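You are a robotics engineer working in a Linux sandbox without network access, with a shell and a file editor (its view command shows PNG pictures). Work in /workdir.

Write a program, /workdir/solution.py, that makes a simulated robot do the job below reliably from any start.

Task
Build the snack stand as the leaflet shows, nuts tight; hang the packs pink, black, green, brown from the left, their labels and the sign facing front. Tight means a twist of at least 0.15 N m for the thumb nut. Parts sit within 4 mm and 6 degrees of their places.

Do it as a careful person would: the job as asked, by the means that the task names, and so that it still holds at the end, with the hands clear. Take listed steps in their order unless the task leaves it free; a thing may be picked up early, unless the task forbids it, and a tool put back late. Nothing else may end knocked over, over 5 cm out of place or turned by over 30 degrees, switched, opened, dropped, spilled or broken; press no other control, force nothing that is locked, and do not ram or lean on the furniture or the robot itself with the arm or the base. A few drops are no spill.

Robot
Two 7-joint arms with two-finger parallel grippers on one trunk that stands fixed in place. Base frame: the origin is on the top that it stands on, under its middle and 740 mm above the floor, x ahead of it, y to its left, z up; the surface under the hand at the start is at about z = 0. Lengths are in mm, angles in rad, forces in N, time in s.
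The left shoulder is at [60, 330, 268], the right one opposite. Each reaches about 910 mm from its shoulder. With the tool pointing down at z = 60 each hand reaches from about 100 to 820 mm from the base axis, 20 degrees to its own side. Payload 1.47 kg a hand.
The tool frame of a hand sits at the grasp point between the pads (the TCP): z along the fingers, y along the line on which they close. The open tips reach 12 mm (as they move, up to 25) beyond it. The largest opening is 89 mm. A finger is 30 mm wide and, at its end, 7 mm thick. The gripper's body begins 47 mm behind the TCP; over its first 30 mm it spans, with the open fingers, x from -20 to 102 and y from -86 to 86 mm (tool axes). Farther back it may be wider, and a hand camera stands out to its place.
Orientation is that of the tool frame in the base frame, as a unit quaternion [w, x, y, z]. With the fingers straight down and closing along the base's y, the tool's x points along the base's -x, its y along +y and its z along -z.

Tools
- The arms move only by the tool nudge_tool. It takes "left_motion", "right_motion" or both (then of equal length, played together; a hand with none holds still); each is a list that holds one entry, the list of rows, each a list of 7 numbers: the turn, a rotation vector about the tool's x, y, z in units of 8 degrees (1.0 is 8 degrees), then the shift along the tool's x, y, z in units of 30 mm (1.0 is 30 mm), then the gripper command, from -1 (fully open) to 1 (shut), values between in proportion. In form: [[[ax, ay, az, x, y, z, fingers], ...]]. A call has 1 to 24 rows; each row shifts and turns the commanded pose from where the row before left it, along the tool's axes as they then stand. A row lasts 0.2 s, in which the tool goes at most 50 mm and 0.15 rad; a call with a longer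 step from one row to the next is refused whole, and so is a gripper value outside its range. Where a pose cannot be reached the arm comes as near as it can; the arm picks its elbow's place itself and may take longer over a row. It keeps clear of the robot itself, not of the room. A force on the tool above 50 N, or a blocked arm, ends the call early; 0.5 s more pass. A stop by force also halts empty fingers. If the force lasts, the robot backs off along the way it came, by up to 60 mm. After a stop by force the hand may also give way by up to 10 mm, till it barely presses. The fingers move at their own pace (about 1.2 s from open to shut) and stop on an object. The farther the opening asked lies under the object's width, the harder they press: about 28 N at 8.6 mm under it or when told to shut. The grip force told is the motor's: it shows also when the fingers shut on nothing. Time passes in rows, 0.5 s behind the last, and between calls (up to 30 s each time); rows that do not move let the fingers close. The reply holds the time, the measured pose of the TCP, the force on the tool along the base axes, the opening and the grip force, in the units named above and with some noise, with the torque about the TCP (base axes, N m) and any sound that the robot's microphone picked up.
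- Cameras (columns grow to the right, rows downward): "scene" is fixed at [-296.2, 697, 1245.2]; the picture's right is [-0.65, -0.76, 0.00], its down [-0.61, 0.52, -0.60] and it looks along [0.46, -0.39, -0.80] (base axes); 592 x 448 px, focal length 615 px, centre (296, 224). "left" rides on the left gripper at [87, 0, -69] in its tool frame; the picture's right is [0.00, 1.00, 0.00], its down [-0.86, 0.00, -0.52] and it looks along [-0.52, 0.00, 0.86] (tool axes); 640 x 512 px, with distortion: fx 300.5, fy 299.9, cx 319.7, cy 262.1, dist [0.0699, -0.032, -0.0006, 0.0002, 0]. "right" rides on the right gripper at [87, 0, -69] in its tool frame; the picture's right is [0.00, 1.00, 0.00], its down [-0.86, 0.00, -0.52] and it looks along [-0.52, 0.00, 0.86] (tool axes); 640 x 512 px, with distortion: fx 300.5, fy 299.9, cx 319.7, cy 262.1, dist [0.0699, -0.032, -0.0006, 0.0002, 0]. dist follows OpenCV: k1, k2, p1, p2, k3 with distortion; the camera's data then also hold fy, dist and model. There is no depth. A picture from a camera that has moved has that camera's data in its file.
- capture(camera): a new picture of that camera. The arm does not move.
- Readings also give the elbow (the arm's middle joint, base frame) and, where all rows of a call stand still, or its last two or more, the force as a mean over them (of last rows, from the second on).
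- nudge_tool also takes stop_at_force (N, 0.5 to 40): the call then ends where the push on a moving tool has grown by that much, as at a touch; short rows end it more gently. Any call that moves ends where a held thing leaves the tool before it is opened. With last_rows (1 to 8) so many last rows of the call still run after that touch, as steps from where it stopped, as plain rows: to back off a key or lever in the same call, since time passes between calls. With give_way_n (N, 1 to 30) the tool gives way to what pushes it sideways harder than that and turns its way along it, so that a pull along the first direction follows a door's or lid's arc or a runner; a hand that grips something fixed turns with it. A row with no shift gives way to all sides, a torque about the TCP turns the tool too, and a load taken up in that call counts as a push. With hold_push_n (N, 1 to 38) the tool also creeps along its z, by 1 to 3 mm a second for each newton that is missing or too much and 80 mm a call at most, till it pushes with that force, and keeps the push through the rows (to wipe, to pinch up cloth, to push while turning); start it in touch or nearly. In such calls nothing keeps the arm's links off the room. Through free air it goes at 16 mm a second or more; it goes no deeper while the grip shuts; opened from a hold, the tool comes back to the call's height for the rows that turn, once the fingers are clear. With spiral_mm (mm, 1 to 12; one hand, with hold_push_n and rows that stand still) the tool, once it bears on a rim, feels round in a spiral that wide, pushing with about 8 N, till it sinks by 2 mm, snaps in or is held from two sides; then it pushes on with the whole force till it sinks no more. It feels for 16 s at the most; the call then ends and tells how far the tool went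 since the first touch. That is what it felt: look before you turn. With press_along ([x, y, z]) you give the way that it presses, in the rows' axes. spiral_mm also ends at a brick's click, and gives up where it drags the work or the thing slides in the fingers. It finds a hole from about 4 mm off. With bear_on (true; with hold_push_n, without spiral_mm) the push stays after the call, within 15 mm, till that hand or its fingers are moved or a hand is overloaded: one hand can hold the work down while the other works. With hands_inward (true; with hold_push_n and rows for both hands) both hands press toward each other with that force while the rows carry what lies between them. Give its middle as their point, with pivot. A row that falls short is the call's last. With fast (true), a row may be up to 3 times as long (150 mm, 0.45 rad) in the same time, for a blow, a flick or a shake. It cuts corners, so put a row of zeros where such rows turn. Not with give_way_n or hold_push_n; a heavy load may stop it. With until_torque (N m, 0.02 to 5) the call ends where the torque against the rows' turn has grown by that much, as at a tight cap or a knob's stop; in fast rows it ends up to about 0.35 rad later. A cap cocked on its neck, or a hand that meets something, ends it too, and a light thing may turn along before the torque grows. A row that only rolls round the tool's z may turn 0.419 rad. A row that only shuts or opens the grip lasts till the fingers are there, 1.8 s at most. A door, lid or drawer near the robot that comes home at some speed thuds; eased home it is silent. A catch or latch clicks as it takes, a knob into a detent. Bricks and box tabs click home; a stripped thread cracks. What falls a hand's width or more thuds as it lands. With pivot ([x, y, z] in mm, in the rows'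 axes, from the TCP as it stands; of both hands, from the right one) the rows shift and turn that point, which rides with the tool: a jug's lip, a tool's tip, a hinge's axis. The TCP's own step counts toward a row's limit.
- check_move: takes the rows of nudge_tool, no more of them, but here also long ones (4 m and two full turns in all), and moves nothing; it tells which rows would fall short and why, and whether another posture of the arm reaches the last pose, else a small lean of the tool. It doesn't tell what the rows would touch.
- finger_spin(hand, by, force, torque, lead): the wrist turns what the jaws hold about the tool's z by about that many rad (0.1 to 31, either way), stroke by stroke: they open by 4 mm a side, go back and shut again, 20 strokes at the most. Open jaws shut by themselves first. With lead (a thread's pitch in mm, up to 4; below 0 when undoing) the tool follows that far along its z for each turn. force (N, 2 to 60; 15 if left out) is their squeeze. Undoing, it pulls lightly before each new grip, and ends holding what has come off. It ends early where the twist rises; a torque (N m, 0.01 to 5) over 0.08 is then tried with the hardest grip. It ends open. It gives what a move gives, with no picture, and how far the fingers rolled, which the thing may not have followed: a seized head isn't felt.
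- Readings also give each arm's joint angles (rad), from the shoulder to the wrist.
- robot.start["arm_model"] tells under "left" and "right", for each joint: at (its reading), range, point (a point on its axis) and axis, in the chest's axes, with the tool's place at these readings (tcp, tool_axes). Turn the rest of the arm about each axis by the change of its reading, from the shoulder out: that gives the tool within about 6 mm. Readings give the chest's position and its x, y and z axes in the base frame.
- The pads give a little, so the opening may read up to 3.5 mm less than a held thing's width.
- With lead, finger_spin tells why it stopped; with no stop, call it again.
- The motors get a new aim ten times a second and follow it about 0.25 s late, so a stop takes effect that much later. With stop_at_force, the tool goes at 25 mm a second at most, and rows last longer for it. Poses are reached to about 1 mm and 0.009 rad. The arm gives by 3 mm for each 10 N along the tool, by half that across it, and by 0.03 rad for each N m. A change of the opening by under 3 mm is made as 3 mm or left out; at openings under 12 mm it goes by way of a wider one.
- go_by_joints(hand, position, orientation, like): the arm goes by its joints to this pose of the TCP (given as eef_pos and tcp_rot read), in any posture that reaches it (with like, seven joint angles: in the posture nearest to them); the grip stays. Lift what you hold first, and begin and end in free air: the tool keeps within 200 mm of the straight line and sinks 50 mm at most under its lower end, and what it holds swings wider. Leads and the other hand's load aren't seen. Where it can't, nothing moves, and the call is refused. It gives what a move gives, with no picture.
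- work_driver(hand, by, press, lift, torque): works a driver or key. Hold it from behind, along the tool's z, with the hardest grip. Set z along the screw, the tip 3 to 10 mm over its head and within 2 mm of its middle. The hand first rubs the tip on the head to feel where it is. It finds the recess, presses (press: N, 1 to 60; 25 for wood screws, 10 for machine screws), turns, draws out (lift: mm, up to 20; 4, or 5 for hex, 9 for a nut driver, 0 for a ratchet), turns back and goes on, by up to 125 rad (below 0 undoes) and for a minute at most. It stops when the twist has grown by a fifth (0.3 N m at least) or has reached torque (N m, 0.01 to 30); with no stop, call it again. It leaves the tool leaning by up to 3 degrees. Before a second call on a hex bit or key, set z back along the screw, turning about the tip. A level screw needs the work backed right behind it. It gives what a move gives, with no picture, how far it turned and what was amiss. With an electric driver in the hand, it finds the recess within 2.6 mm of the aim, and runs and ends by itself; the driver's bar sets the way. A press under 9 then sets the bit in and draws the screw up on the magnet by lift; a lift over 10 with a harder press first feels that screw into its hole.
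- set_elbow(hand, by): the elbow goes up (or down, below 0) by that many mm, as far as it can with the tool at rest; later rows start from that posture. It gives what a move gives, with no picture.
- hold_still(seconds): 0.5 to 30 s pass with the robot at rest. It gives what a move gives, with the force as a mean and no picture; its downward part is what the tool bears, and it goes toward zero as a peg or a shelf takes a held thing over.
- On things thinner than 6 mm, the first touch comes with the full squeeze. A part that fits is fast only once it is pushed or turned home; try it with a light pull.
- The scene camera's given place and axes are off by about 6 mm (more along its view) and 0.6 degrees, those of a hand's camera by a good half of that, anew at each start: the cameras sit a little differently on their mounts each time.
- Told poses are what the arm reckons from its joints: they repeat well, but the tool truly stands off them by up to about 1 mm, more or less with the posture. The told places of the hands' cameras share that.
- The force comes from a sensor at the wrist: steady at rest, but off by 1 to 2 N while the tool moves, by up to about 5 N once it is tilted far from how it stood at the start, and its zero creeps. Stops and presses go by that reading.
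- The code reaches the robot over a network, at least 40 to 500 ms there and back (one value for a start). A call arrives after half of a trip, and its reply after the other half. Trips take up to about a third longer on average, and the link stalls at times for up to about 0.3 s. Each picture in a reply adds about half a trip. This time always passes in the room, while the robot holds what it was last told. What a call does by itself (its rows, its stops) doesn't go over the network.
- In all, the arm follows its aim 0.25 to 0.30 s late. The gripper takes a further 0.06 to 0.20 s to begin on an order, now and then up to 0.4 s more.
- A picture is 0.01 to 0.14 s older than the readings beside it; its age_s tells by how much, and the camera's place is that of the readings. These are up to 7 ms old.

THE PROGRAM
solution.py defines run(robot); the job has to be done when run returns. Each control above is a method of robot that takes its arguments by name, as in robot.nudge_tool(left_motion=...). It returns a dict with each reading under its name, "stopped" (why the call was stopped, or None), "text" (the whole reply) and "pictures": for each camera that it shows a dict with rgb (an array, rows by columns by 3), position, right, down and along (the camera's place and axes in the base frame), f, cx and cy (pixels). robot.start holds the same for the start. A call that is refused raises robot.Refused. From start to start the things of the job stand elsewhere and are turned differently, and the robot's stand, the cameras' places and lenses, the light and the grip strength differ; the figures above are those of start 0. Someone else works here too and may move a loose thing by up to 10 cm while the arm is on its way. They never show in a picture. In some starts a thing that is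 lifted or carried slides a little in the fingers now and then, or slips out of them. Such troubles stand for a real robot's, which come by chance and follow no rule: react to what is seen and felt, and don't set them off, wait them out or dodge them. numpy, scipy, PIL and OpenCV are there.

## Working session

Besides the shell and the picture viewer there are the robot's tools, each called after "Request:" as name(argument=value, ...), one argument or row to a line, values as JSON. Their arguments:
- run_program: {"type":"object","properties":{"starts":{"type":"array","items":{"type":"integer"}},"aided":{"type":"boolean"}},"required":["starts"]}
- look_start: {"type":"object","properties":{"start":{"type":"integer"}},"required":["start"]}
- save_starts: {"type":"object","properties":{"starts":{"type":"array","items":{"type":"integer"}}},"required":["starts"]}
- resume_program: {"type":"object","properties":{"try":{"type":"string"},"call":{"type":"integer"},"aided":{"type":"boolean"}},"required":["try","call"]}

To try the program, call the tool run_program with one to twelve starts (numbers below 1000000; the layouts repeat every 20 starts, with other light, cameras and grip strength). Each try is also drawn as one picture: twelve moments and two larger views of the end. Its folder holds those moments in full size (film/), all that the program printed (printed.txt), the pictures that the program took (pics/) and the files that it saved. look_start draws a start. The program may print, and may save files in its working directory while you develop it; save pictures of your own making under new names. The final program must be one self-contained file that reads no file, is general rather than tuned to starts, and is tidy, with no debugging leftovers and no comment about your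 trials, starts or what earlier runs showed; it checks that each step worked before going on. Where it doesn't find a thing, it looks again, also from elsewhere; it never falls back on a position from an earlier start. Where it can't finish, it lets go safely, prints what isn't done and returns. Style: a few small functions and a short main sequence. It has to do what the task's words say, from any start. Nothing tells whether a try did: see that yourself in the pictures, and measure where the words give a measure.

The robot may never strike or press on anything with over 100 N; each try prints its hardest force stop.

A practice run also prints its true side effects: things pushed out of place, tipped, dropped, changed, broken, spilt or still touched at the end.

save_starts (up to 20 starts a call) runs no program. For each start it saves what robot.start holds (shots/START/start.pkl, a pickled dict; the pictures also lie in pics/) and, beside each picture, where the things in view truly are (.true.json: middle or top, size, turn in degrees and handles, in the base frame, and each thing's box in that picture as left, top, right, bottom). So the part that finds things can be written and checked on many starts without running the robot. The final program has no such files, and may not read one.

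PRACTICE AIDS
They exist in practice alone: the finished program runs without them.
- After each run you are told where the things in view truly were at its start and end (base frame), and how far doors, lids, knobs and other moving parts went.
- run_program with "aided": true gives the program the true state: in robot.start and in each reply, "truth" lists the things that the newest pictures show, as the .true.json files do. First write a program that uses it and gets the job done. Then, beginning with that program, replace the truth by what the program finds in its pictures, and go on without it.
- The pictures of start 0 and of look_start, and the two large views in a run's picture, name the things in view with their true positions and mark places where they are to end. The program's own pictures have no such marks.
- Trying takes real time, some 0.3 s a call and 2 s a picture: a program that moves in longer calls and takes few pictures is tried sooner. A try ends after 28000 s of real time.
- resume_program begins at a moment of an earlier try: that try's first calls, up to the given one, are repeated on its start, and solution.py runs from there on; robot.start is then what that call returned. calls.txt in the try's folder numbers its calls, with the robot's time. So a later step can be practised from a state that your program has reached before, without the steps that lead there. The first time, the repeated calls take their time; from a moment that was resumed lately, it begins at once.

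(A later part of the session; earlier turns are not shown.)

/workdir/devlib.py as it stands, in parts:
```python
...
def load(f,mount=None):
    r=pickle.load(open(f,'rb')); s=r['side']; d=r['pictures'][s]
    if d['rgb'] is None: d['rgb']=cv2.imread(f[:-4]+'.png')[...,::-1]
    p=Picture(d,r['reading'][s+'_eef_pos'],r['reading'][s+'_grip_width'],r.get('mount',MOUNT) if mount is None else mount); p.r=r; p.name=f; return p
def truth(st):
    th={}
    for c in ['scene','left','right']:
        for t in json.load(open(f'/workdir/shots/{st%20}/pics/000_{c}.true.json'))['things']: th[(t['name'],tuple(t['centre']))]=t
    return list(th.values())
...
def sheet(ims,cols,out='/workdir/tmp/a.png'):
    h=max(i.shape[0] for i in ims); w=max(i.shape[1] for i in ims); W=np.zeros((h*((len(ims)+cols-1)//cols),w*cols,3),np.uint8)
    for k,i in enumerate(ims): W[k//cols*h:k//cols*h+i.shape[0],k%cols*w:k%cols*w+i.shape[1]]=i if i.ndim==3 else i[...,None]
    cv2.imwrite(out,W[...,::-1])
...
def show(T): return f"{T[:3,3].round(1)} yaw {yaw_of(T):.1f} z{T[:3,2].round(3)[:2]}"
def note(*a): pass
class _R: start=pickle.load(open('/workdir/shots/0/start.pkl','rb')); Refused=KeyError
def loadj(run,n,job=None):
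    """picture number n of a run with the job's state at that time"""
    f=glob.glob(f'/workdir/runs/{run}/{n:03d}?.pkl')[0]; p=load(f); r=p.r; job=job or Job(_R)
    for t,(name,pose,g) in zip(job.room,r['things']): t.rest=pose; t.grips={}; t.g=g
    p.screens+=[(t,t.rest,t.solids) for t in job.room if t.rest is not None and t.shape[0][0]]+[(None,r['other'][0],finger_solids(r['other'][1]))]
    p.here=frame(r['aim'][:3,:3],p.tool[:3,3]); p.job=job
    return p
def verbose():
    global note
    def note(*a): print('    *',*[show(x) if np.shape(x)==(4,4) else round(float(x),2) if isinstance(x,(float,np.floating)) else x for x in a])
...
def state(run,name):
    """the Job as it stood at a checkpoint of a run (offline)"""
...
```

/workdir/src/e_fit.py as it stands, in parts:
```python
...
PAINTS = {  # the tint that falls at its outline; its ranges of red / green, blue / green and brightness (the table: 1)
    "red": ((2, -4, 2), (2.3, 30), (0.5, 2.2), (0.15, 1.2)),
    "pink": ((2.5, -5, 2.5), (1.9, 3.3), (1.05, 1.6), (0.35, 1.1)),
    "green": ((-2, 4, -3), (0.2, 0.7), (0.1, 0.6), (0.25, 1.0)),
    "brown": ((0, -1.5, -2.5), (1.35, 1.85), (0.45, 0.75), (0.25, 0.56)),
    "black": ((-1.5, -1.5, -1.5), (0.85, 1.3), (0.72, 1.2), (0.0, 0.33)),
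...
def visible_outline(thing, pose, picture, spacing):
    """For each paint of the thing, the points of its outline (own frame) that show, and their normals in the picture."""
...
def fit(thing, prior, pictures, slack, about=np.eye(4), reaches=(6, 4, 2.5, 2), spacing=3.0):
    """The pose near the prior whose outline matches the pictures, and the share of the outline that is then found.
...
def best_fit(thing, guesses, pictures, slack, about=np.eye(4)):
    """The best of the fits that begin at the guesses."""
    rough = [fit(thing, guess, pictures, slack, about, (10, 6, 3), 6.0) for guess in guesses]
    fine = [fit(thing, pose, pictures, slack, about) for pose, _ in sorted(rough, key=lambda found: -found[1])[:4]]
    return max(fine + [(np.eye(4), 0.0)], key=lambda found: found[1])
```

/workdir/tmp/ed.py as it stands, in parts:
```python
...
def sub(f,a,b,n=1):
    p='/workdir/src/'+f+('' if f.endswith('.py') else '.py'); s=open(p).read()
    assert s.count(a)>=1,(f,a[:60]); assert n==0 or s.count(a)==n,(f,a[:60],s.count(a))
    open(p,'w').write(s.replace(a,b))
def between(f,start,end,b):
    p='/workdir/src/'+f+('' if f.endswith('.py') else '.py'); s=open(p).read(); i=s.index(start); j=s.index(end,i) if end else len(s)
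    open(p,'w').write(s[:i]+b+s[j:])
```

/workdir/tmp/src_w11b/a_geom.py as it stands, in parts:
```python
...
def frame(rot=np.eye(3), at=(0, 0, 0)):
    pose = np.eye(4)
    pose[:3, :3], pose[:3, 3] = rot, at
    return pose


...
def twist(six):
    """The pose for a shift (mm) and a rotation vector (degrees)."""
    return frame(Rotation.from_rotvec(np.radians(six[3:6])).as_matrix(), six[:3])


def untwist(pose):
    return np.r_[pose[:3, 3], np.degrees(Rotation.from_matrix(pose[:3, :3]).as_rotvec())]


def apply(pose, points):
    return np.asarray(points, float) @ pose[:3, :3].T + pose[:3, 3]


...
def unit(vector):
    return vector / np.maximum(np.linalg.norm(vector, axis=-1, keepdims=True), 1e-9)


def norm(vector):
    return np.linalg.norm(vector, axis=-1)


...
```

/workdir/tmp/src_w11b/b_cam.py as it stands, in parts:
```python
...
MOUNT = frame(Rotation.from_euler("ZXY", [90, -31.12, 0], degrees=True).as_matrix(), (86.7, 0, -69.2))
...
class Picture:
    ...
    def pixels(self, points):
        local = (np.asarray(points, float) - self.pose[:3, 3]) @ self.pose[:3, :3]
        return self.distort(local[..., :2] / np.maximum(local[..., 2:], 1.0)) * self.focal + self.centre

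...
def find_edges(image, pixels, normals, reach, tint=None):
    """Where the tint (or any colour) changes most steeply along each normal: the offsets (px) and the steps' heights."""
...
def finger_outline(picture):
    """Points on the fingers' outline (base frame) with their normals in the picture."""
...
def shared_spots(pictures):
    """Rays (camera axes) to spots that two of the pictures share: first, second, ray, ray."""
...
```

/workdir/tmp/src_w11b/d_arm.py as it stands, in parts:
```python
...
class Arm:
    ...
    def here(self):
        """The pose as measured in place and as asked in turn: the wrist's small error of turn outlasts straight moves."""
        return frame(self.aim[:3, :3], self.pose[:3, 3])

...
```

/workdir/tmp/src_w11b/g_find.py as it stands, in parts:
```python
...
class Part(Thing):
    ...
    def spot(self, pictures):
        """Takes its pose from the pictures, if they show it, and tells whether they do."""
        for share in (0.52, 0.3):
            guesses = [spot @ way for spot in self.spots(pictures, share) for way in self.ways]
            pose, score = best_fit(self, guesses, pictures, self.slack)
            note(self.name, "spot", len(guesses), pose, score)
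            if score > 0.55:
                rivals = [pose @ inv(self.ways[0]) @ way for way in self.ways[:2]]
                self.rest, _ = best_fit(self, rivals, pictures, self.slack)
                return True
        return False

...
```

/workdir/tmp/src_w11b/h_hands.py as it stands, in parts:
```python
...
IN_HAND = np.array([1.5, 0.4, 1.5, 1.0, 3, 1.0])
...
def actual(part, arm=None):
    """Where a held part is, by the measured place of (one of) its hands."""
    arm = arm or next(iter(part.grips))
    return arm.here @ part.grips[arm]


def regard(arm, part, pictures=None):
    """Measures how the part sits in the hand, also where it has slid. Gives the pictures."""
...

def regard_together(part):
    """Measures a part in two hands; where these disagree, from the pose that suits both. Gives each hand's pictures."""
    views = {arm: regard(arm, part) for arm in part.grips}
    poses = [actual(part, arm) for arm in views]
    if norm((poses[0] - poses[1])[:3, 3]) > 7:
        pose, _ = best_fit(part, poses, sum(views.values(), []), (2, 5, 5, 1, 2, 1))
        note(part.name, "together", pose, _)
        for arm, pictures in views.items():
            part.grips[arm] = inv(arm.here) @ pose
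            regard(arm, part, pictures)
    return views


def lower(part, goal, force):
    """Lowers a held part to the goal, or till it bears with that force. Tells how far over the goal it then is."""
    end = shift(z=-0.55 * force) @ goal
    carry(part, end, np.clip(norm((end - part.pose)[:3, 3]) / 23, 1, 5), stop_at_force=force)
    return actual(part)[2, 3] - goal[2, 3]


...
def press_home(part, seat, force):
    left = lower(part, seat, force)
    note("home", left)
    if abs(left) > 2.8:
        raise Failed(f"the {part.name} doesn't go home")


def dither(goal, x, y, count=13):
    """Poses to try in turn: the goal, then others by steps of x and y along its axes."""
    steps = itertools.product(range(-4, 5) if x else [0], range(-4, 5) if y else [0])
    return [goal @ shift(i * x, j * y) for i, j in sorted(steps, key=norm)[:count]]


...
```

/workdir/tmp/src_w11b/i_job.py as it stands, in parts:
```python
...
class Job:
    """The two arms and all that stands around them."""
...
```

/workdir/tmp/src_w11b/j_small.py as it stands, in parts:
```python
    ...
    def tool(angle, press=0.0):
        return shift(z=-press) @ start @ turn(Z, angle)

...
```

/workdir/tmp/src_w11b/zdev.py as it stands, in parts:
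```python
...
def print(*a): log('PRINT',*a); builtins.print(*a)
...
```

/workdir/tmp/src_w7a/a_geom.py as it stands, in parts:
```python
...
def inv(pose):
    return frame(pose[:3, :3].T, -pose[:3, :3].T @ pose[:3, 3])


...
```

```bash
cd /workdir; cat > tmp/c6.py <<'EOF'
from devlib import *
import devlib as D
# pose error of each right picture, against things placed by the left pictures
for st in sys.argv[1:]:
    name=glob.glob(f'/workdir/runs/03[467]_start{st}')[0].split('/')[-1]; run='/workdir/runs/'+name
    s=state(name,'s0'); job=Job(D._R)
    L=[load(f,s.left.mount) for f in sorted(glob.glob(run+'/0[0-2]?l.pkl'))[:3]]
    R=[load(f,s.right.mount) for f in sorted(glob.glob(run+'/0[0-2]?r.pkl'))[:3]]
    things=[]
    for n in ('base','rail','sign','board'):
        part=getattr(s,n); pose,sc=fit(part,part.rest,L,part.slack,reaches=(10,6,4,2.5,2)); things.append((part,pose))
    for p in L+R:
        p0=p.pose.copy(); e=np.zeros(6)
        for reach in (6,4,2.5,2):
            p.pose=frame(at=p0[:3,3])@twist(e)@frame(p0[:3,:3]); data=[]
            for part,pose in things:
                for paint,pts,n in visible_outline(part,pose,p,3.0):
                    w=apply(pose,pts); px=p.pixels(w); o,stp=find_edges(p.even,px,n,reach,PAINTS[paint][0])
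                    data.append((w,px+o[:,None]*n,n,np.clip((stp-.15)/.6,0,1)))
            w,t,n,wt=(np.concatenate(c) for c in zip(*data))
            def mis(e):
                p.pose=frame(at=p0[:3,3])@twist(e)@frame(p0[:3,:3]); return np.r_[((p.pixels(w)-t)*n).sum(1)*wt,e/[3,3,3,3,3,3]]
            e=least_squares(mis,e,loss='cauchy',f_scale=reach/4).x
        print(st,p.name[-8:-4],e,len(w),np.median(np.abs(mis(e))).round(2),np.median(np.abs(mis(0*e))).round(2))
EOF
./py tmp/c6.py 203 221 211 206
```

```text
203 003l [ 1.31  0.69  0.32 -0.06  0.16 -0.02] 1048 0.11 0.14
203 005l [ 0.77  0.33  0.05 -0.06  0.13  0.04] 400 0.1 0.17
203 007l [ 0.93  0.49 -0.48 -0.06  0.11 -0.  ] 1015 0.14 0.15
203 014r [ 2.28  0.04  0.06  0.1  -0.05  0.06] 1122 0.17 1.71
203 016r [ 1.57 -0.05 -0.31 -0.4  -0.13  0.07] 394 0.16 1.68
203 018r [ 0.43  1.46  2.06 -0.7  -0.31  0.04] 983 0.17 2.09
221 003l [ 1.37  1.04  0.26 -0.1   0.17 -0.01] 1023 0.22 0.26
221 005l [ 1.42  1.8   0.16 -0.2   0.21 -0.01] 453 0.14 0.25
221 007l [ 0.42 -0.33 -0.16  0.01  0.05  0.  ] 1006 0.16 0.19
221 014r [3.3  0.43 0.55 0.01 0.45 0.09] 1133 0.26 0.43
221 016r [ 0.84 -0.03  2.95  0.24 -0.05  0.17] 444 0.21 1.01
221 018r [0.77 2.95 2.74 0.06 0.01 0.27] 1012 0.2 0.63
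211 003l [ 2.25  1.02  0.24 -0.11  0.28 -0.07] 935 0.26 0.26
211 005l [ 0.9   1.73 -0.61 -0.32  0.13 -0.02] 439 0.17 0.53
211 007l [ 0.73  0.71 -0.21 -0.04  0.12  0.06] 978 0.19 0.24
211 014r [ 1.48  0.94  0.47 -0.18  0.31 -0.03] 1166 0.24 0.61
211 016r [ 4.03  0.6  -1.86 -0.17  0.76  0.01] 501 0.21 1.3
211 018r [ 0.92  2.1   0.35 -0.53  0.38 -0.09] 1041 0.27 1.32
206 003l [ 2.9   0.52  0.41 -0.09  0.38 -0.03] 1079 0.26 0.3
206 005l [ 3.78  1.86 -0.58 -0.19  0.47 -0.03] 516 0.18 0.26
206 007l [ 3.4  -0.27 -0.53  0.04  0.41  0.  ] 1043 0.2 0.24
206 014r [ 5.32  5.04  0.99 -0.59  0.6   0.08] 1123 0.3 0.61
206 016r [11.6  14.21  4.72 -1.99  1.35  0.47] 362 0.29 0.6
206 018r [ 1.92  2.09  3.08 -0.2   0.2   0.09] 974 0.17 0.29
```

```bash
cd /workdir; cat > tmp/c7.py <<'EOF'
from devlib import *
import devlib as D
def cal3(finger_pictures, scene_pictures, others, w=1.0):
    allp=scene_pictures+others
    spots = shared_spots(allp); spots=spots[spots[:,0]<len(scene_pictures)]
    first, second = spots[:, 0].astype(int), spots[:, 1].astype(int)
    wt=np.where(second<len(scene_pictures),1,w)
    def mount_all(error):
        for picture in finger_pictures + scene_pictures:
            picture.pose = picture.tool @ MOUNT @ twist(error)
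    def misfit(error):
        mount_all(error)
        edges = [(((picture.pixels(points) - target) * normals).sum(1) + error[6]) * weight
                 for picture, (points, normals), (target, weight) in zip(finger_pictures, outlines, targets)]
        poses = np.array([p.pose for p in allp])
        a = np.einsum("nij,nj->ni", poses[first, :3, :3], spots[:, 2:5])
        b = np.einsum("nij,nj->ni", poses[second, :3, :3], spots[:, 5:8])
        gap = unit(poses[first, :3, 3] - poses[second, :3, 3])
        skew = (np.cross(a, b) * gap).sum(1) / np.hypot(norm(np.cross(a, gap)), norm(np.cross(b, gap)))
        return np.concatenate(edges + [300 * skew*wt, error / [20, 20, 20, 2, 2, 2, 3]])
    outlines = [finger_outline(picture) for picture in finger_pictures]
    error=np.r_[untwist(inv(scene_pictures[0].tool@MOUNT)@scene_pictures[0].pose),1.5]
    for reach in (5, 3, 2):
        mount_all(error)
        targets = []
        for picture, (points, normals) in zip(finger_pictures, outlines):
            offsets, step = find_edges(picture.even, picture.pixels(points), normals, reach, (-1.5, -1.5, -1.5))
            targets.append((picture.pixels(points) + offsets[:, None] * normals, np.clip(step, 0, 1)))
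        error = least_squares(misfit, error, loss="cauchy", f_scale=reach / 4).x
    mount_all(error)
    return error,len(spots)
for run in sorted(glob.glob('/workdir/runs/03[67]_start*'))[int(sys.argv[1])::2]:
    name=run.split('/')[-1]; s=state(name,'s0')
    L=[load(f,s.left.mount) for f in sorted(glob.glob(run+'/0[0-3]?l.pkl'))[:3]]
    R=[load(f,s.right.mount) for f in sorted(glob.glob(run+'/0[0-3]?r.pkl'))[:4]]
    def scores(): return [round(float(fit(getattr(s,n),getattr(s,n).rest,L+R[:3],getattr(s,n).slack)[1]),2) for n in ('base','rail','sign')]
    a=scores(); e0=untwist(inv(MOUNT)@s.right.mount)
    e,n=cal3(R[2:],R[:3],L)
    print(name,e0[3:],a,'->',n,e[3:6],scores(),flush=True)
EOF
./py tmp/c7.py 0 > tmp/c1a.txt & ./py tmp/c7.py 1 > tmp/c1b.txt; wait; sort tmp/c1a.txt tmp/c1b.txt
```

```text
036_start200 [ 0.1  -0.11  0.16] [0.83, 0.89, 0.84] -> 137 [ 0.08 -0.15  0.21] [0.84, 0.89, 0.84]
036_start201 [0.17 0.48 0.21] [0.85, 0.85, 0.76] -> 164 [0.2  0.54 0.14] [0.87, 0.86, 0.77]
036_start204 [-0.22  0.41 -0.02] [0.89, 0.84, 0.69] -> 207 [-0.18  0.49 -0.13] [0.91, 0.85, 0.71]
036_start205 [-0.03  0.07  0.4 ] [0.91, 0.92, 0.73] -> 134 [-0.04  0.05  0.42] [0.92, 0.92, 0.73]
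036_start207 [-0.26  0.03 -0.23] [0.9, 0.87, 0.75] -> 187 [-0.23  0.07 -0.27] [0.91, 0.87, 0.74]
036_start209 [ 0.23  0.22 -0.05] [0.87, 0.86, 0.75] -> 166 [0.2  0.14 0.  ] [0.89, 0.87, 0.76]
036_start210 [-0.13  0.16  0.13] [0.88, 0.88, 0.72] -> 173 [-0.13  0.15  0.14] [0.88, 0.88, 0.72]
036_start212 [-0.14  0.08  0.06] [0.88, 0.86, 0.75] -> 221 [-0.14  0.12  0.04] [0.88, 0.86, 0.75]
036_start213 [-0.14  0.02 -0.01] [0.89, 0.89, 0.81] -> 118 [-0.14 -0.    0.  ] [0.89, 0.89, 0.81]
036_start214 [0.13 0.07 0.02] [0.92, 0.84, 0.76] -> 205 [0.12 0.01 0.05] [0.92, 0.84, 0.76]
036_start217 [-0.02 -0.01 -0.24] [0.93, 0.91, 0.79] -> 229 [-0.02 -0.   -0.25] [0.93, 0.91, 0.79]
036_start219 [-0.37 -0.22 -0.08] [0.94, 0.91, 0.81] -> 157 [-0.37 -0.22 -0.07] [0.94, 0.91, 0.81]
037_start202 [-0.12  0.12 -0.01] [0.92, 0.9, 0.78] -> 248 [-0.16  0.04  0.06] [0.93, 0.91, 0.77]
037_start203 [ 0.56 -0.34  0.19] [0.64, 0.63, 0.54] -> 219 [ 0.45 -0.52  0.39] [0.69, 0.68, 0.58]
037_start206 [-0.27  0.18  0.03] [0.84, 0.87, 0.72] -> 160 [-0.3   0.17  0.03] [0.86, 0.88, 0.73]
037_start208 [ 0.15 -0.17 -0.01] [0.91, 0.88, 0.71] -> 154 [ 0.17 -0.13 -0.03] [0.91, 0.88, 0.71]
037_start211 [-0.11  0.22  0.28] [0.87, 0.81, 0.6] -> 210 [-0.07  0.34  0.16] [0.88, 0.82, 0.62]
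037_start215 [ 0.07  0.47 -0.09] [0.92, 0.88, 0.8] -> 163 [ 0.07  0.45 -0.08] [0.92, 0.88, 0.8]
037_start216 [-0.19  0.23 -0.09] [0.88, 0.83, 0.69] -> 212 [-0.17  0.24 -0.13] [0.88, 0.83, 0.69]
037_start218 [0.03 0.2  0.2 ] [0.81, 0.88, 0.68] -> 184 [0.05 0.25 0.18] [0.82, 0.89, 0.69]
037_start221 [ 0.29  0.37 -0.14] [0.86, 0.84, 0.75] -> 170 [ 0.34  0.46 -0.22] [0.86, 0.85, 0.75]
037_start225 [-0.02  0.2   0.12] [0.88, 0.88, 0.73] -> 168 [-0.01  0.24  0.1 ] [0.88, 0.87, 0.72]
037_start229 [-0.15 -0.12 -0.27] [0.87, 0.85, 0.77] -> 167 [-0.1  -0.   -0.36] [0.91, 0.87, 0.78]
037_start234 [-0.35  0.23 -0.48] [0.93, 0.88, 0.76] -> 237 [-0.36  0.21 -0.44] [0.93, 0.89, 0.77]
```

```bash
cd /workdir; grep -H " spot " runs/03[3467]_start*/log.txt | awk '{s=$NF; if (s<0.66) print}' | cut -c1-150 | sed 's/runs\///; s/\/log.txt://' | sort -t' ' -k1,1 | head -80
```

```text
033_start161    * rail spot 2 [354.7 -61.3  14. ] y-177.9 z[-0. -0.] 0.62
033_start161    * sign spot 0 [0. 0. 0.] y0.0 z[0. 0.] 0.0
033_start161    * sign spot 0 [0. 0. 0.] y0.0 z[0. 0.] 0.0
033_start161    * sign spot 1 [262.7 -83.8   5. ] y1.4 z[0.021 0.001] 0.03
033_start161    * sign spot 1 [267.  -84.9   5. ] y1.2 z[-0.035 -0.001] 0.04
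033_start162    * sign spot 0 [0. 0. 0.] y0.0 z[0. 0.] 0.0
033_start162    * sign spot 1 [ 287.7 -114.6    5.5] y-4.3 z[ 0.075 -0.001] 0.09
033_start162    * sign spot 1 [ 306.4 -107.2    5. ] y2.0 z[0.005 0.   ] 0.34
033_start162    * sign spot 1 [ 315.2 -155.2    5.3] y7.7 z[0.124 0.012] 0.13
033_start162    * sign spot 1 [ 317.8 -166.9    4.9] y2.3 z[-0.003 -0.   ] 0.11
033_start162    * sign spot 1 [306.9 -77.4   5. ] y2.1 z[-0.012 -0.   ] 0.3
033_start166    * sign spot 0 [0. 0. 0.] y0.0 z[0. 0.] 0.0
033_start166    * sign spot 1 [246.2 -36.6   5. ] y6.5 z[0.019 0.002] 0.02
033_start166    * sign spot 1 [247.9 -39.4   5.1] y7.2 z[0.07  0.008] 0.13
033_start166    * sign spot 1 [253.3 -35.    5. ] y4.7 z[-0.01  -0.001] 0.03
033_start169    * leaflet spot 8 [481.9 365.6  11.5] y-1.8 z[0.453 0.027] 0.57
033_start169    * leaflet spot 8 [483.6 351.6   5.9] y-2.0 z[0.6   0.017] 0.64
033_start169    * rail spot 0 [0. 0. 0.] y0.0 z[0. 0.] 0.0
033_start170    * leaflet spot 0 [0. 0. 0.] y0.0 z[0. 0.] 0.0
033_start171    * sign spot 0 [0. 0. 0.] y0.0 z[0. 0.] 0.0
033_start171    * sign spot 0 [0. 0. 0.] y0.0 z[0. 0.] 0.0
033_start171    * sign spot 0 [0. 0. 0.] y0.0 z[0. 0.] 0.0
033_start171    * sign spot 0 [0. 0. 0.] y0.0 z[0. 0.] 0.0
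033_start171    * sign spot 0 [0. 0. 0.] y0.0 z[0. 0.] 0.0
033_start171    * sign spot 0 [0. 0. 0.] y0.0 z[0. 0.] 0.0
033_start171    * sign spot 1 [414.4 -90.7   5. ] y0.8 z[-0.048 -0.001] 0.62
033_start173    * parts board spot 2 [411.  325.1   0. ] y0.0 z[0. 0.] 0.65
034_start185    * sign spot 1 [421.1 -39.1   5. ] y4.6 z[-0.028 -0.002] 0.6
034_start185    * sign spot 1 [421.9 -50.    5. ] y4.7 z[-0.027 -0.002] 0.58
034_start196    * leaflet spot 8 [ 355.9 -109.4    8.9] y-2.0 z[0.476 0.029] 0.25
034_start199    * parts board spot 2 [463.9 355.3   0. ] y0.2 z[0. 0.] 0.65
036_start205    * sign spot 0 [0. 0. 0.] y0.0 z[0. 0.] 0.0
036_start205    * sign spot 0 [0. 0. 0.] y0.0 z[0. 0.] 0.0
036_start205    * sign spot 1 [422.9 -50.7   5. ] y4.6 z[-0.028 -0.002] 0.59
037_start203    * base spot 2 [283.9 -51.1  -0. ] y1.9 z[0. 0.] 0.64
037_start203    * base spot 2 [284.  -51.4  -0. ] y1.9 z[0. 0.] 0.62
037_start203    * base spot 2 [285.2 -50.9   0. ] y2.2 z[ 0. -0.] 0.65
037_start203    * green pack spot 7 [ 394.3 -367.4  136.4] y52.2 z[0.001 0.001] 0.23
037_start203    * green pack spot 7 [ 397.5 -363.2  136.4] y42.1 z[0.001 0.   ] 0.27
037_start203    * rail spot 6 [420.5 -34.6  14. ] y1.0 z[-0.  0.] 0.63
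037_start203    * sign spot 7 [485.2 -31.8   5. ] y1.3 z[-0.026 -0.001] 0.6
037_start203    * sign spot 7 [485.6 -35.1   5. ] y0.8 z[-0.042 -0.001] 0.57
037_start203    * sign spot 7 [487.8 -54.2   5. ] y0.8 z[-0.078 -0.001] 0.61
037_start206    * rail spot 0 [0. 0. 0.] y0.0 z[0. 0.] 0.0
037_start211    * sign spot 7 [413.6 -75.5   5. ] y0.7 z[-0.016 -0.   ] 0.58
037_start216    * leaflet spot 8 [356.1 -91.2   7.3] y-0.9 z[0.533 0.005] 0.28
037_start218    * leaflet spot 16 [ 291.9 -133.3    8.8] y5.7 z[0.544 0.046] 0.38
```

```bash
cd /workdir; awk '/-- step 15/{f=1} f' runs/037_start203/log.txt | grep -E "\*|PRINT|picture" | cut -c1-190 | head -90
```

```text
  #549 picture 549l
    * sign check [488.4 -63.2   5.1] y1.4 z[-0.051 -0.001] 0.8 [ 2.684  1.315 -0.068 -0.003 -1.027  0.427]
  #550 picture 550r
    * sign check [489.2 -63.2   5.1] y1.0 z[-0.057 -0.   ] 0.66 [ 0.783 -0.011 -0.024 -0.031 -0.337 -0.45 ]
  #558 picture 558l
    * sign in hand [362.6 -46.2 217.2] y2.0 z[-0.022 -0.026] 0.81 [ 0.569 -0.422 -0.168 -1.464  1.345  0.06 ]
  #559 picture 559r
    * sign in hand [360.6 -44.1 222.3] y1.8 z[-0.001 -0.036] 0.45 [-0.072  0.119 -0.204 -0.085 -2.006 -0.123]
    * sign slid? [360.1 -19.  239.4] y1.8 z[-0.002 -0.155] 0.47 0.73 [-14.768   0.189  -4.815   0.175  -8.872  -0.116]
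    * sign together [362.1 -33.5 217.3] y2.1 z[-0.023 -0.011] 0.72
    * sign in hand [362.2 -32.9 217.5] y2.1 z[-0.025 -0.01 ] 0.86 [ 0.844 -0.062 -0.079 -0.109 -0.112 -0.019]
    * sign in hand [360.1 -17.7 235.9] y1.8 z[-0.002 -0.166] 0.75 [-2.039  0.253 -0.576 -0.976 -8.915  0.182]
    * rail check [306.7 -50.  177.4] y2.1 z[-0.008 -0.001] 0.84 [-1.073  0.711 -0.203 -0.016 -0.562 -0.022]
    * rail check [306.5 -49.5 177.4] y2.0 z[-0.012 -0.002] 0.8 [-0.109  0.512  0.005  0.005 -0.263 -0.138]
    * rims [321.045 111.637 207.525] [ 335.066 -227.085  207.525] 339.01
    * enter 5.67
    * enter 5.17
    * enter 5.37
    * enter 4.97
    * enter 5.17
    * enter 4.57
    * enter 4.57
    * enter 4.47
    * enter 4.68
PRINT sign: the sign doesn't go in
  #590 picture 590l
    * sign in hand [357.5 -46.2 217.2] y1.9 z[-0.011 -0.021] 0.85 [ 0.698 -0.06  -0.033  0.043  1.097  0.082]
  #591 picture 591r
    * sign in hand [355.5 -32.3 234.4] y1.6 z[ 0.01  -0.163] 0.75 [-0.953  0.019 -0.306  0.001 -0.303  0.087]
    * sign together [357.2 -43.4 208. ] y1.8 z[-0.011 -0.029] 0.74
    * sign in hand [357.5 -44.3 209. ] y1.9 z[-0.015 -0.02 ] 0.86 [ 0.118 -0.186 -0.319 -0.206 -0.542 -0.051]
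    * sign in hand [355.3 -29.3 224.8] y1.6 z[ 0.011 -0.159] 0.78 [-1.356  0.044 -0.939 -1.093 -7.495  0.112]
    * rail check [306.3 -49.9 177.3] y2.1 z[-0.012 -0.002] 0.85 [-0.258 -0.404 -0.083 -0.002  0.033  0.152]
    * rail check [305.9 -49.8 177.4] y2.0 z[-0.014 -0.001] 0.79 [-0.329  0.041  0.073 -0.008 -0.147 -0.106]
    * rims [320.513 111.73  207.625] [ 334.982 -227.068  207.625] 339.11
    * enter -2.42
    * enter 6.21
    * enter 5.81
    * enter 5.59
    * enter 5.53
    * enter 5.0
    * enter 5.09
    * enter 4.73
    * enter 4.59
    * enter 4.82
    * re-based [-1.452  2.838 -0.005 -0.052 -0.771 -0.224]
    * enter 4.31
    * enter 4.27
    * enter 4.04
    * enter 3.9
    * enter 4.19
    * enter 3.53
    * enter 4.07
    * enter 1.65
    * home 13.14
PRINT sign: the sign doesn't go home
  #649 picture 649l
    * sign in hand [354.2 -46.6 218.6] y2.0 z[-0.015 -0.021] 0.88 [ 0.028 -0.021 -0.14  -0.068  1.104 -0.048]
  #650 picture 650r
    * sign in hand [351.8 -31.3 233.8] y1.9 z[ 0.016 -0.168] 0.74 [-0.177 -0.203 -0.634 -0.11  -0.605  0.025]
    * sign together [353.6 -39.3 221.3] y2.0 z[-0.007 -0.045] 0.78
    * sign in hand [353.7 -39.1 222. ] y2.0 z[-0.009 -0.04 ] 0.89 [ 0.751 -0.058 -0.453 -0.102 -0.285 -0.018]
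    * sign in hand [351.9 -32.  231. ] y1.9 z[ 0.014 -0.115] 0.76 [-0.657 -0.097 -0.842 -1.078 -4.071  0.029]
    * rail check [305.6 -50.  177.3] y2.1 z[-0.02  -0.002] 0.82 [-0.342 -0.114 -0.049  0.    -0.336  0.043]
    * rail check [305.6 -49.9 177.4] y2.0 z[-0.02  -0.002] 0.77 [-0.036  0.039  0.074 -0.002  0.012 -0.086]
    * rims [319.767 111.612 207.648] [ 333.547 -218.238  207.648] 330.14
    * enter 2.47
    * re-based [ 0.472 -3.77   0.061 -0.288  2.109  0.115]
    * enter 8.27
    * enter 12.33
    * enter -2.19
    * home 6.9
PRINT sign: the sign doesn't go home
  #665 picture 665l
    * sign in hand [488.5 -65.3 238.3] y1.0 z[-0.049  0.016] 0.89 [ 0.751  0.022 -0.38   0.429 -0.963 -0.014]
  #666 picture 666r
    * sign in hand [486.4 -58.8 246.3] y0.8 z[-0.029 -0.042] 0.78 [-0.62   0.038 -0.658 -0.107 -0.548  0.143]
    * re-based [ 3.784 -0.455  1.98   0.415  0.546  0.013]
    * re-based [-2.45   2.597  1.432 -0.194 -1.995  0.391]
    * enter -2.47
  #683 picture 683l
  #685 picture 685l
  #687 picture 687l
  #698 picture 698r
  #701 picture 701r
  #703 picture 703r
    * base spot 2 [285.2 -50.9   0. ] y2.2 z[ 0. -0.] 0.65
    * parts board spot 2 [467.8 296.7   0. ] y7.0 z[0. 0.] 0.84
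    * sign spot 7 [487.8 -54.2   5. ] y0.8 z[-0.078 -0.001] 0.61
    * leaflet spot 8 [535.2 299.8   6.7] y-1.0 z[ 0.507 -0.003] 0.94
```

```bash
cd /workdir; cat > tmp/c8.py <<'EOF'
from devlib import *
import devlib as D
run='037_start203'
L=loadj(run,558); R=loadj(run,559); job=L.job; sign=job.sign
verbose()
ims=[]
P={}
for p,k in ((L,'left'),(R,'right')):
    g=[t for t in p.r['things'] if t[0]=='sign'][0][2][k]; held=p.here@g; about=inv(g)
    pose,sc=fit(sign,held,[p],IN_HAND,about,(5,3,2,2)); print(k,show(held),show(pose),sc)
    slid=[held@about@twist((x,0,z,0,a,0))@inv(about) for x in(-15,-10,-5,0,5,10,15) for z in(-4,0,4,8,12) for a in(-12,0,12)]
    far,best=best_fit(sign,slid,[p],2*IN_HAND,about); print('  far',show(far),best)
    P[k]=(held,pose,far)
    for T in (pose,far):
        im=p.rgb.copy()
        for paint,pts,n in visible_outline(sign,T,p,4):
            for u,v in p.pixels(apply(T,pts)): cv2.circle(im,(int(u*4),int(v*4)),4,(0,255,0),-1,cv2.LINE_AA,2)
        ims.append(im)
sheet(ims,2)
EOF
./py tmp/c8.py
```

```text
left [360.7 -49.1 219.2] yaw 2.1 z[ 0. -0.] [362.4 -45.5 217.1] yaw 2.0 z[-0.02 -0.03] 0.7118700925480258
  far [357.3  -6.2 194.1] yaw 2.2 z[ 0.02 -0.14] 0.8221456820237938
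right [361.2 -47.5 218.7] yaw 1.7 z[-0. -0.] [360.6 -45.1 221.2] yaw 1.8 z[-0.   -0.03] 0.4483061880389414
  far [360.1 -17.7 225.3] yaw 1.8 z[-0.01 -0.06] 0.8280248026529288
```

View /workdir/tmp/a.png

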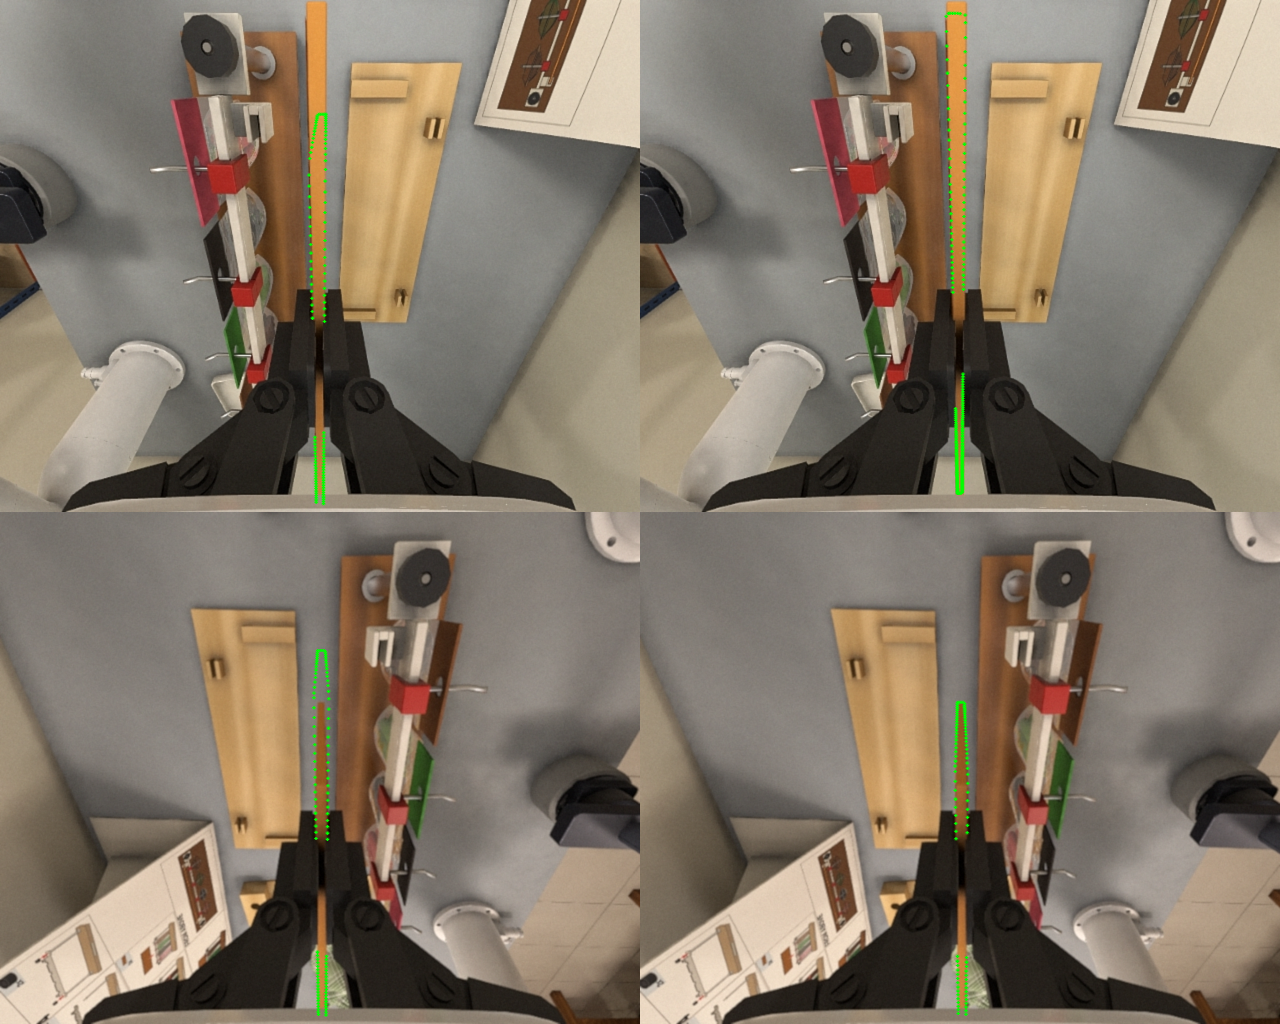

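```bash
cd /workdir; cat tmp/ed.py; cat > tmp/c9.py <<'EOF'
from devlib import *
import devlib as D
verbose()
run='/workdir/runs/037_start203'
print([x['centre'] for x in truth(203) if 'stand sign' in x['name']])
print(sorted(os.path.basename(f)[:4] for f in glob.glob(run+'/3[6-9]?[lr].pkl')+glob.glob(run+'/40?[lr].pkl')))
for ns in ((381,383,385,396,398,400),(683,685,687,698,701,703)):
    try: P=[loadj('037_start203',n) for n in ns]
    except Exception as e: print(e); continue
    job=P[0].job
    for p in P:
        for t in p.job.parts[:-1]: t.fitted=t not in p.job.packs[2:] or ns[0]>600
    job.sign.spot(P); print(show(job.sign.rest))
for run,a,b in (('037_start203',558,559),('037_start203',590,591)):
    L=loadj(run,a); R=loadj(run,b); sign=L.job.sign
    held=L.here@[t for t in L.r['things'] if t[0]=='sign'][0][2]['left']
    for slack in ((2,5,5,1,2,1),(2,5,2,1,2,1),(2,5,1,.3,2,1)):
        pose,sc=best_fit(sign,dither(held,0,8,9),[L,R],slack); print(slack,show(held),show(pose),sc)
EOF
./py tmp/c9.py; grep -n "picture" runs/036_start205/log.txt | tail -22 | cut -c1-40 | tr '\n' ' '
```

```text
import sys
def sub(f,a,b,n=1):
    p='/workdir/src/'+f+('' if f.endswith('.py') else '.py'); s=open(p).read()
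    assert s.count(a)>=1,(f,a[:60]); assert n==0 or s.count(a)==n,(f,a[:60],s.count(a))
    open(p,'w').write(s.replace(a,b))
def between(f,start,end,b):
    p='/workdir/src/'+f+('' if f.endswith('.py') else '.py'); s=open(p).read(); i=s.index(start); j=s.index(end,i) if end else len(s)
    open(p,'w').write(s[:i]+b+s[j:])
[[485.0, -33.0, 50.0]]
['367l', '374r', '384l', '386l', '388l', '396r', '398r', '400r', '403r', '405r', '409r']
list index out of range
    * sign spot 7 [488.  -55.9   5. ] yaw 0.7 z[-0.07 -0.  ] 0.56
[488.  -55.9   5. ] yaw 0.7 z[-0.07 -0.  ]
(2, 5, 5, 1, 2, 1) [360.7 -49.1 219.2] yaw 2.1 z[ 0. -0.] [359.5 -18.7 223. ] yaw 2.0 z[-0.   -0.02] 0.7874474615280721
(2, 5, 2, 1, 2, 1) [360.7 -49.1 219.2] yaw 2.1 z[ 0. -0.] [359.3 -17.6 220.7] yaw 2.0 z[ 0.   -0.03] 0.7934176946852638
(2, 5, 1, 0.3, 2, 1) [360.7 -49.1 219.2] yaw 2.1 z[ 0. -0.] [359.2 -18.4 220.4] yaw 2.0 z[ 0.   -0.01] 0.7821813822828656
(2, 5, 5, 1, 2, 1) [357.9 -48.7 218.7] yaw 2.0 z[-0.01 -0.  ] [354.7 -25.3 218.6] yaw 1.7 z[ 0.01 -0.02] 0.7442338343523601
(2, 5, 2, 1, 2, 1) [357.9 -48.7 218.7] yaw 2.0 z[-0.01 -0.  ] [354.8 -27.  218.9] yaw 1.7 z[ 0.01 -0.02] 0.7359942249399225
(2, 5, 1, 0.3, 2, 1) [357.9 -48.7 218.7] yaw 2.0 z[-0.01 -0.  ] [354.7 -25.7 219.1] yaw 1.7 z[ 0.01 -0.  ] 0.7349844921685956
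818:  #568 picture 568l 821:  #569 picture 569r 896:  #600 picture 600l 899:  #601 picture 601r 972:  #631 picture 631l 974:  #632 picture 632r 1000:  #646 picture 646l 1002:  #648 picture 648l 1004:  #650 picture 650l 1012:  #658 picture 658r 1014:  #660 picture 660r 1016:  #662 picture 662r 1028:  #669 picture 669l 1030:  #670 picture 670r 1046:  #678 picture 678l 1049:  #679 picture 679r 1124:  #710 picture 710l 1127:  #711 picture 711r 1203:  #742 picture 742l 1206:  #743 picture 743r 1285:  #772 picture 772l 1288:  #773 picture 773r 
```

```bash
cd /workdir; cat > tmp/e1.py <<'EOF'
from ed import *
between('h_hands','def regard_together','def lower','''def regard_together(part):
    """Measures a long part in two hands; where these disagree, from the pose that suits both. Gives each hand's pictures."""
    held, views = actual(part), {arm: regard(arm, part) for arm in part.grips}
    poses = [actual(part, arm) for arm in views]
    if norm((poses[0] - poses[1])[:3, 3]) > 7:
        pose, _ = best_fit(part, poses + dither(held, 0, 8, 9), sum(views.values(), []), (2, 5, 2, 0.5, 2, 1))
        note(part.name, "together", pose, _)
        for arm, pictures in views.items():
            part.grips[arm] = inv(arm.here) @ pose
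            regard(arm, part, pictures)
    return views


''')
sub('g_find','if score > 0.55:\n                rivals','if score > 0.48:\n                rivals')
EOF
PYTHONPATH=tmp python tmp/e1.py; cat > tmp/c9.py <<'EOF'
from devlib import *
import devlib as D
verbose()
P=[loadj('037_start203',n) for n in (384,386,388,396,398,400)]
job=P[0].job
for p in P:
    for t in p.job.parts[:-1]: t.fitted=t not in p.job.packs[2:]
job.sign.spot(P); print(show(job.sign.rest))
class A:
    def __init__(s,p): s.p=p; s.here=p.here
    def capture(s): return s.p
for run,a,b in (('037_start203',558,559),('036_start205',568,569),('036_start205',678,679),('037_start203',726-1,726)):
    L=loadj(run,a); R=loadj(run,b); sign=L.job.sign; g=[t for t in L.r['things'] if t[0]=='sign'][0][2]
    sign.grips={A(L):g['left'],A(R):g['right']}; print(run,a)
    regard_together(sign); print('=>',[show(actual(sign,k)) for k in sign.grips])
EOF
./py tmp/c9.py
```

```text
    * sign spot 7 [484.3 -32.6   5. ] yaw 0.7 z[-0.02 -0.  ] 0.57
[484.4 -32.6   5. ] yaw 0.7 z[-0.02 -0.  ]
037_start203 558
    * sign in hand [362.4 -45.5 217.1] yaw 2.0 z[-0.02 -0.03] 0.71 [ 0.71 -0.32 -0.55 -1.31  1.66  0.07]
    * sign in hand [360.6 -45.1 221.2] yaw 1.8 z[-0.   -0.03] 0.45 [ 0.01  0.12 -0.11 -0.09 -1.4  -0.12]
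    * sign slid? [360.1 -19.3 236.3] yaw 1.8 z[-0.   -0.11] 0.45 0.77 [-18.14   0.18  -6.58   0.15  -6.31  -0.13]
    * sign together [359.4 -19.  222.7] yaw 2.0 z[ 0.   -0.01] 0.79
    * sign in hand [359.6 -18.5 222.6] yaw 2.1 z[-0.   -0.01] 0.8 [-0.    0.1  -0.18 -0.03  0.33 -0.1 ]
    * sign in hand [360.2 -19.1 223.2] yaw 1.8 z[-0.01 -0.01] 0.83 [ 0.35  0.2  -0.09  0.36 -0.16  0.2 ]
=> ['[359.6 -18.5 222.6] yaw 2.1 z[-0.   -0.01]', '[360.2 -19.1 223.2] yaw 1.8 z[-0.01 -0.01]']
036_start205 568
    * sign in hand [303.1  24.7 218.1] yaw 1.3 z[-0.01 -0.01] 0.85 [0.29 0.03 0.01 0.14 0.35 0.16]
    * sign in hand [303.8  39.3 225.7] yaw 1.3 z[-0.02 -0.02] 0.83 [-0.69 -0.04 -0.27 -0.09 -0.01  0.2 ]
    * sign together [303.8  41.3 221.2] yaw 1.4 z[-0.02 -0.01] 0.87
    * sign in hand [303.9  41.3 221.4] yaw 1.3 z[-0.02 -0.01] 0.86 [-0.09 -0.02 -0.3  -0.11  0.05  0.01]
    * sign in hand [303.8  39.9 220.4] yaw 1.4 z[-0.02 -0.  ] 0.84 [ 0.52 -0.03 -0.23 -0.02  0.52  0.01]
=> ['[303.9  41.3 221.4] yaw 1.3 z[-0.02 -0.01]', '[303.8  39.9 220.4] yaw 1.4 z[-0.02 -0.  ]']
036_start205 678
    * sign in hand [301.1  27.5 217.7] yaw 1.5 z[ 0.01 -0.02] 0.75 [ 1.68 -0.17 -0.4   0.81  1.11  0.01]
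    * sign in hand [302.8  38.8 230.9] yaw 1.4 z[-0.02 -0.11] 0.68 [-2.01  0.15 -0.52 -0.12 -6.42  0.06]
    * sign slid? [302.7  37.6 223.1] yaw 1.5 z[-0.02  0.01] 0.8 0.83 [-11.6   -0.02  -4.65  -0.31   0.37  -0.07]
    * sign together [302.9  38.9 222.4] yaw 1.5 z[-0.02 -0.  ] 0.85
    * sign in hand [303.   38.9 222.5] yaw 1.5 z[-0.02 -0.  ] 0.85 [ 0.02  0.01 -0.06 -0.08 -0.03 -0.01]
    * sign in hand [302.7  37.9 221.7] yaw 1.5 z[-0.02  0.01] 0.82 [ 0.03  0.01 -0.49 -0.06  0.63 -0.06]
=> ['[303.   38.9 222.5] yaw 1.5 z[-0.02 -0.  ]', '[302.7  37.9 221.7] yaw 1.5 z[-0.02  0.01]']
037_start203 725
    * sign in hand [358.6 -45.8 219.4] yaw 1.7 z[-0.04 -0.02] 0.72 [ 0.62 -0.32 -0.44 -1.48  0.87  0.25]
    * sign in hand [356.4 -47.  221.3] yaw 1.5 z[-0.02 -0.01] 0.5 [-0.03  0.12 -0.14 -0.09 -0.37 -0.07]
    * sign slid? [356.1 -29.1 229.3] yaw 1.5 z[-0.03 -0.03] 0.71 0.83 [-16.1    0.17  -6.24   0.18  -1.45  -0.08]
    * sign together [355.8 -27.3 222.7] yaw 1.6 z[-0.03 -0.01] 0.78
    * sign in hand [356.2 -27.4 222.9] yaw 1.7 z[-0.03 -0.01] 0.81 [-0.02  0.13 -0.24 -0.05 -0.01 -0.15]
    * sign in hand [356.3 -28.2 222.3] yaw 1.5 z[-0.03 -0.  ] 0.84 [ 0.29  0.04 -0.24  0.15  0.32  0.13]
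=> ['[356.2 -27.4 222.9] yaw 1.7 z[-0.03 -0.01]', '[356.3 -28.2 222.3] yaw 1.5 z[-0.03 -0.  ]']
```

```bash
cd /workdir; for r in runs/03[67]_start*; do echo "$r $(awk '/-- step 15/{f=1} f' $r/log.txt | grep -E "in hand|home|slid|togeth" | tail -4 | sed -E 's/ +\* //; s/sign in hand//; s/ y-?[0-9.]+ z\[[^]]*\]//; s/\[[^]]*\]$//' | tr '\n' ' ')"; done | cut -c1-220
```

```text
runs/036_start200  [300.  -18.2 219.6] 0.88   [299.4 -19.2 219.5] 0.86  home 1.96 
runs/036_start201  [308.7 -64.5 218.6] 0.88   [309.9 -64.5 220.8] 0.85  home 1.04 
runs/036_start204  [354.2 -78.3 220.6] 0.88   [354.9 -78.2 218.5] 0.79  home 1.16 
runs/036_start205  [303.7  39.2 224.1] 0.78   [423.7 -49.  215.6] 0.68  sign slid? [423.6 -45.2 205.6] 0.79 0.83   [425.  -40.4 218.5] 0.81  
runs/036_start207  [317.7 -12.8 218.3] 0.92   [318.  -12.8 220.7] 0.92  home 0.71 
runs/036_start209  [317.7 -25.5 218.6] 0.91   [317.6 -26.  220.4] 0.86  home 1.86 
runs/036_start210  [296.6   4.8 220. ] 0.84   [296.5   4.3 220.1] 0.82  home 0.51 
runs/036_start212  [380.6  -8.6 220.7] 0.85   [381.2  -8.5 220.2] 0.82  home 0.52 
runs/036_start213  [314.2   1.4 220.7] 0.93   [314.3   1.2 220. ] 0.85  home 1.29 
runs/036_start214  [205.3 -82.5 241.4] 0.71   [175.5 -90.3 220.2] 0.85   [175.1 -90.4 220.1] 0.88  home 1.06 
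runs/036_start217  [347.4 -81.  220.8] 0.89   [347.5 -81.8 220.2] 0.84  home 1.99 
runs/036_start219  [347.3  55.9 220. ] 0.67  sign slid? [346.3  55.4 215.1] 0.67 0.7   [347.1  55.  218.9] 0.89  home 1.05 
runs/037_start202  [ 354.7 -131.3  220.9] 0.84   [ 354.7 -131.9  219.3] 0.88  home 2.41 
runs/037_start203 PRINT sign: the sign doesn't go home  [356.1 -48.  220.8] 0.8   [356.  -47.4 216.8] 0.83  home 2.78 
runs/037_start206  [301.1 -16.3 218.4] 0.79   [300.9 -16.9 218.8] 0.8  home 0.68 
runs/037_start208  [ 318.4 -134.7  220.6] 0.72   [ 319.1 -134.8  219.6] 0.9  home 0.15 
runs/037_start211  [296.5 -73.1 220.3] 0.86   [297.5 -72.1 219.8] 0.82  home 1.89 
runs/037_start215  [323.2 -14.9 218.5] 0.86   [323.4 -15.6 220.2] 0.86  home 2.54 
runs/037_start216  [ 374.6 -105.6  219.8] 0.8   [ 375.5 -106.7  219.4] 0.77  home 1.06 
runs/037_start218  [ 309.3 -118.6  219.8] 0.88   [ 310.1 -118.7  220.4] 0.92  home -0.45 
runs/037_start221  [307.7 -66.7 219.9] 0.88   [307.5 -67.6 219.1] 0.86  home 1.94 
runs/037_start225  [302.7  28.  219. ] 0.94   [302.8  28.3 221.4] 0.83  home 0.56 
runs/037_start229  [317.  -28.8 220.2] 0.9   [317.2 -29.  219.9] 0.86  home -0.07 
runs/037_start234 sign slid? [202.9 -89.8 248.1] 0.62 0.71   [176.1 -90.5 222. ] 0.86   [175.9 -91.1 219.4] 0.73  home 0.46 
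```

```bash
cd /workdir; cat > tmp/e1.py <<'EOF'
from ed import *
sub('h_hands','''    poses = [actual(part, arm) for arm in views]
    if norm((poses[0] - poses[1])[:3, 3]) > 7:
        pose, _ = best_fit(part, poses + dither(held, 0, 8, 9), sum(views.values(), []), (2, 5, 2, 0.5, 2, 1))
''','''    if norm(np.subtract(*(actual(part, arm)[:3, 3] for arm in views))) > 7:
        pose, _ = best_fit(part, dither(held, 0, 8, 9), sum(views.values(), []), (2, 5, 0.5, 0.3, 2, 1))
''')
sub('h_hands','if abs(left) > 2.8:','if abs(left) > 4.5:')
EOF
PYTHONPATH=tmp python tmp/e1.py; ./py tmp/c9.py | grep -E "start|=>|togeth"; for k in 0 1 2; do echo "step $k: $(for r in runs/03[467]_start*; do awk "/-- step $k /{f=1} /-- step $((k+1)) /{f=0} f" $r/log.txt | grep "\* home" | awk '{print $NF}'; done | sort -g | tr '\n' ' ')"; done
```

```text
037_start203 558
    * sign together [359.1 -18.1 219.6] yaw 2.0 z[ 0.   -0.01] 0.78
=> ['[359.2 -16.  218.8] yaw 2.1 z[ 0.   -0.03]', '[360.1 -18.2 220.1] yaw 1.8 z[-0.01 -0.01]']
036_start205 568
    * sign together [303.8  41.1 219. ] yaw 1.4 z[-0.02 -0.01] 0.88
=> ['[304.   41.2 219.5] yaw 1.3 z[-0.02 -0.01]', '[303.9  40.4 219. ] yaw 1.4 z[-0.02 -0.01]']
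036_start205 678
    * sign together [303.   38.8 219.5] yaw 1.5 z[-0.02 -0.  ] 0.86
=> ['[303.1  38.8 220. ] yaw 1.5 z[-0.02 -0.  ]', '[302.7  38.5 219.6] yaw 1.5 z[-0.02  0.01]']
037_start203 725
    * sign together [355.8 -27.4 220.6] yaw 1.6 z[-0.03 -0.01] 0.78
=> ['[356.2 -26.7 220.5] yaw 1.7 z[-0.03 -0.01]', '[356.3 -27.6 220.9] yaw 1.5 z[-0.03 -0.01]']
step 0: -0.53 -0.52 -0.51 -0.5 -0.49 -0.47 -0.47 -0.45 -0.4 -0.36 -0.24 -0.22 -0.17 -0.17 -0.16 -0.1 -0.09 -0.07 -0.04 0.03 0.04 0.06 0.08 0.08 0.08 0.08 0.1 0.13 0.13 0.13 0.18 0.2 0.21 0.28 0.51 
step 1: -0.96 -0.85 -0.72 -0.72 -0.62 -0.61 -0.56 -0.53 -0.51 -0.51 -0.48 -0.45 -0.45 -0.43 -0.35 -0.28 -0.26 -0.24 -0.23 -0.18 -0.13 -0.11 -0.11 -0.0 0.01 0.07 0.08 0.09 0.09 0.13 0.2 0.25 0.27 0.33 1.38 
step 2: -1.21 -0.89 -0.83 -0.81 -0.73 -0.69 -0.62 -0.62 -0.58 -0.57 -0.53 -0.53 -0.43 -0.42 -0.38 -0.35 -0.35 -0.34 -0.27 -0.21 -0.15 -0.12 -0.07 -0.07 -0.06 -0.06 -0.03 -0.01 0.0 0.05 0.13 0.14 0.16 0.24 0.3 
```

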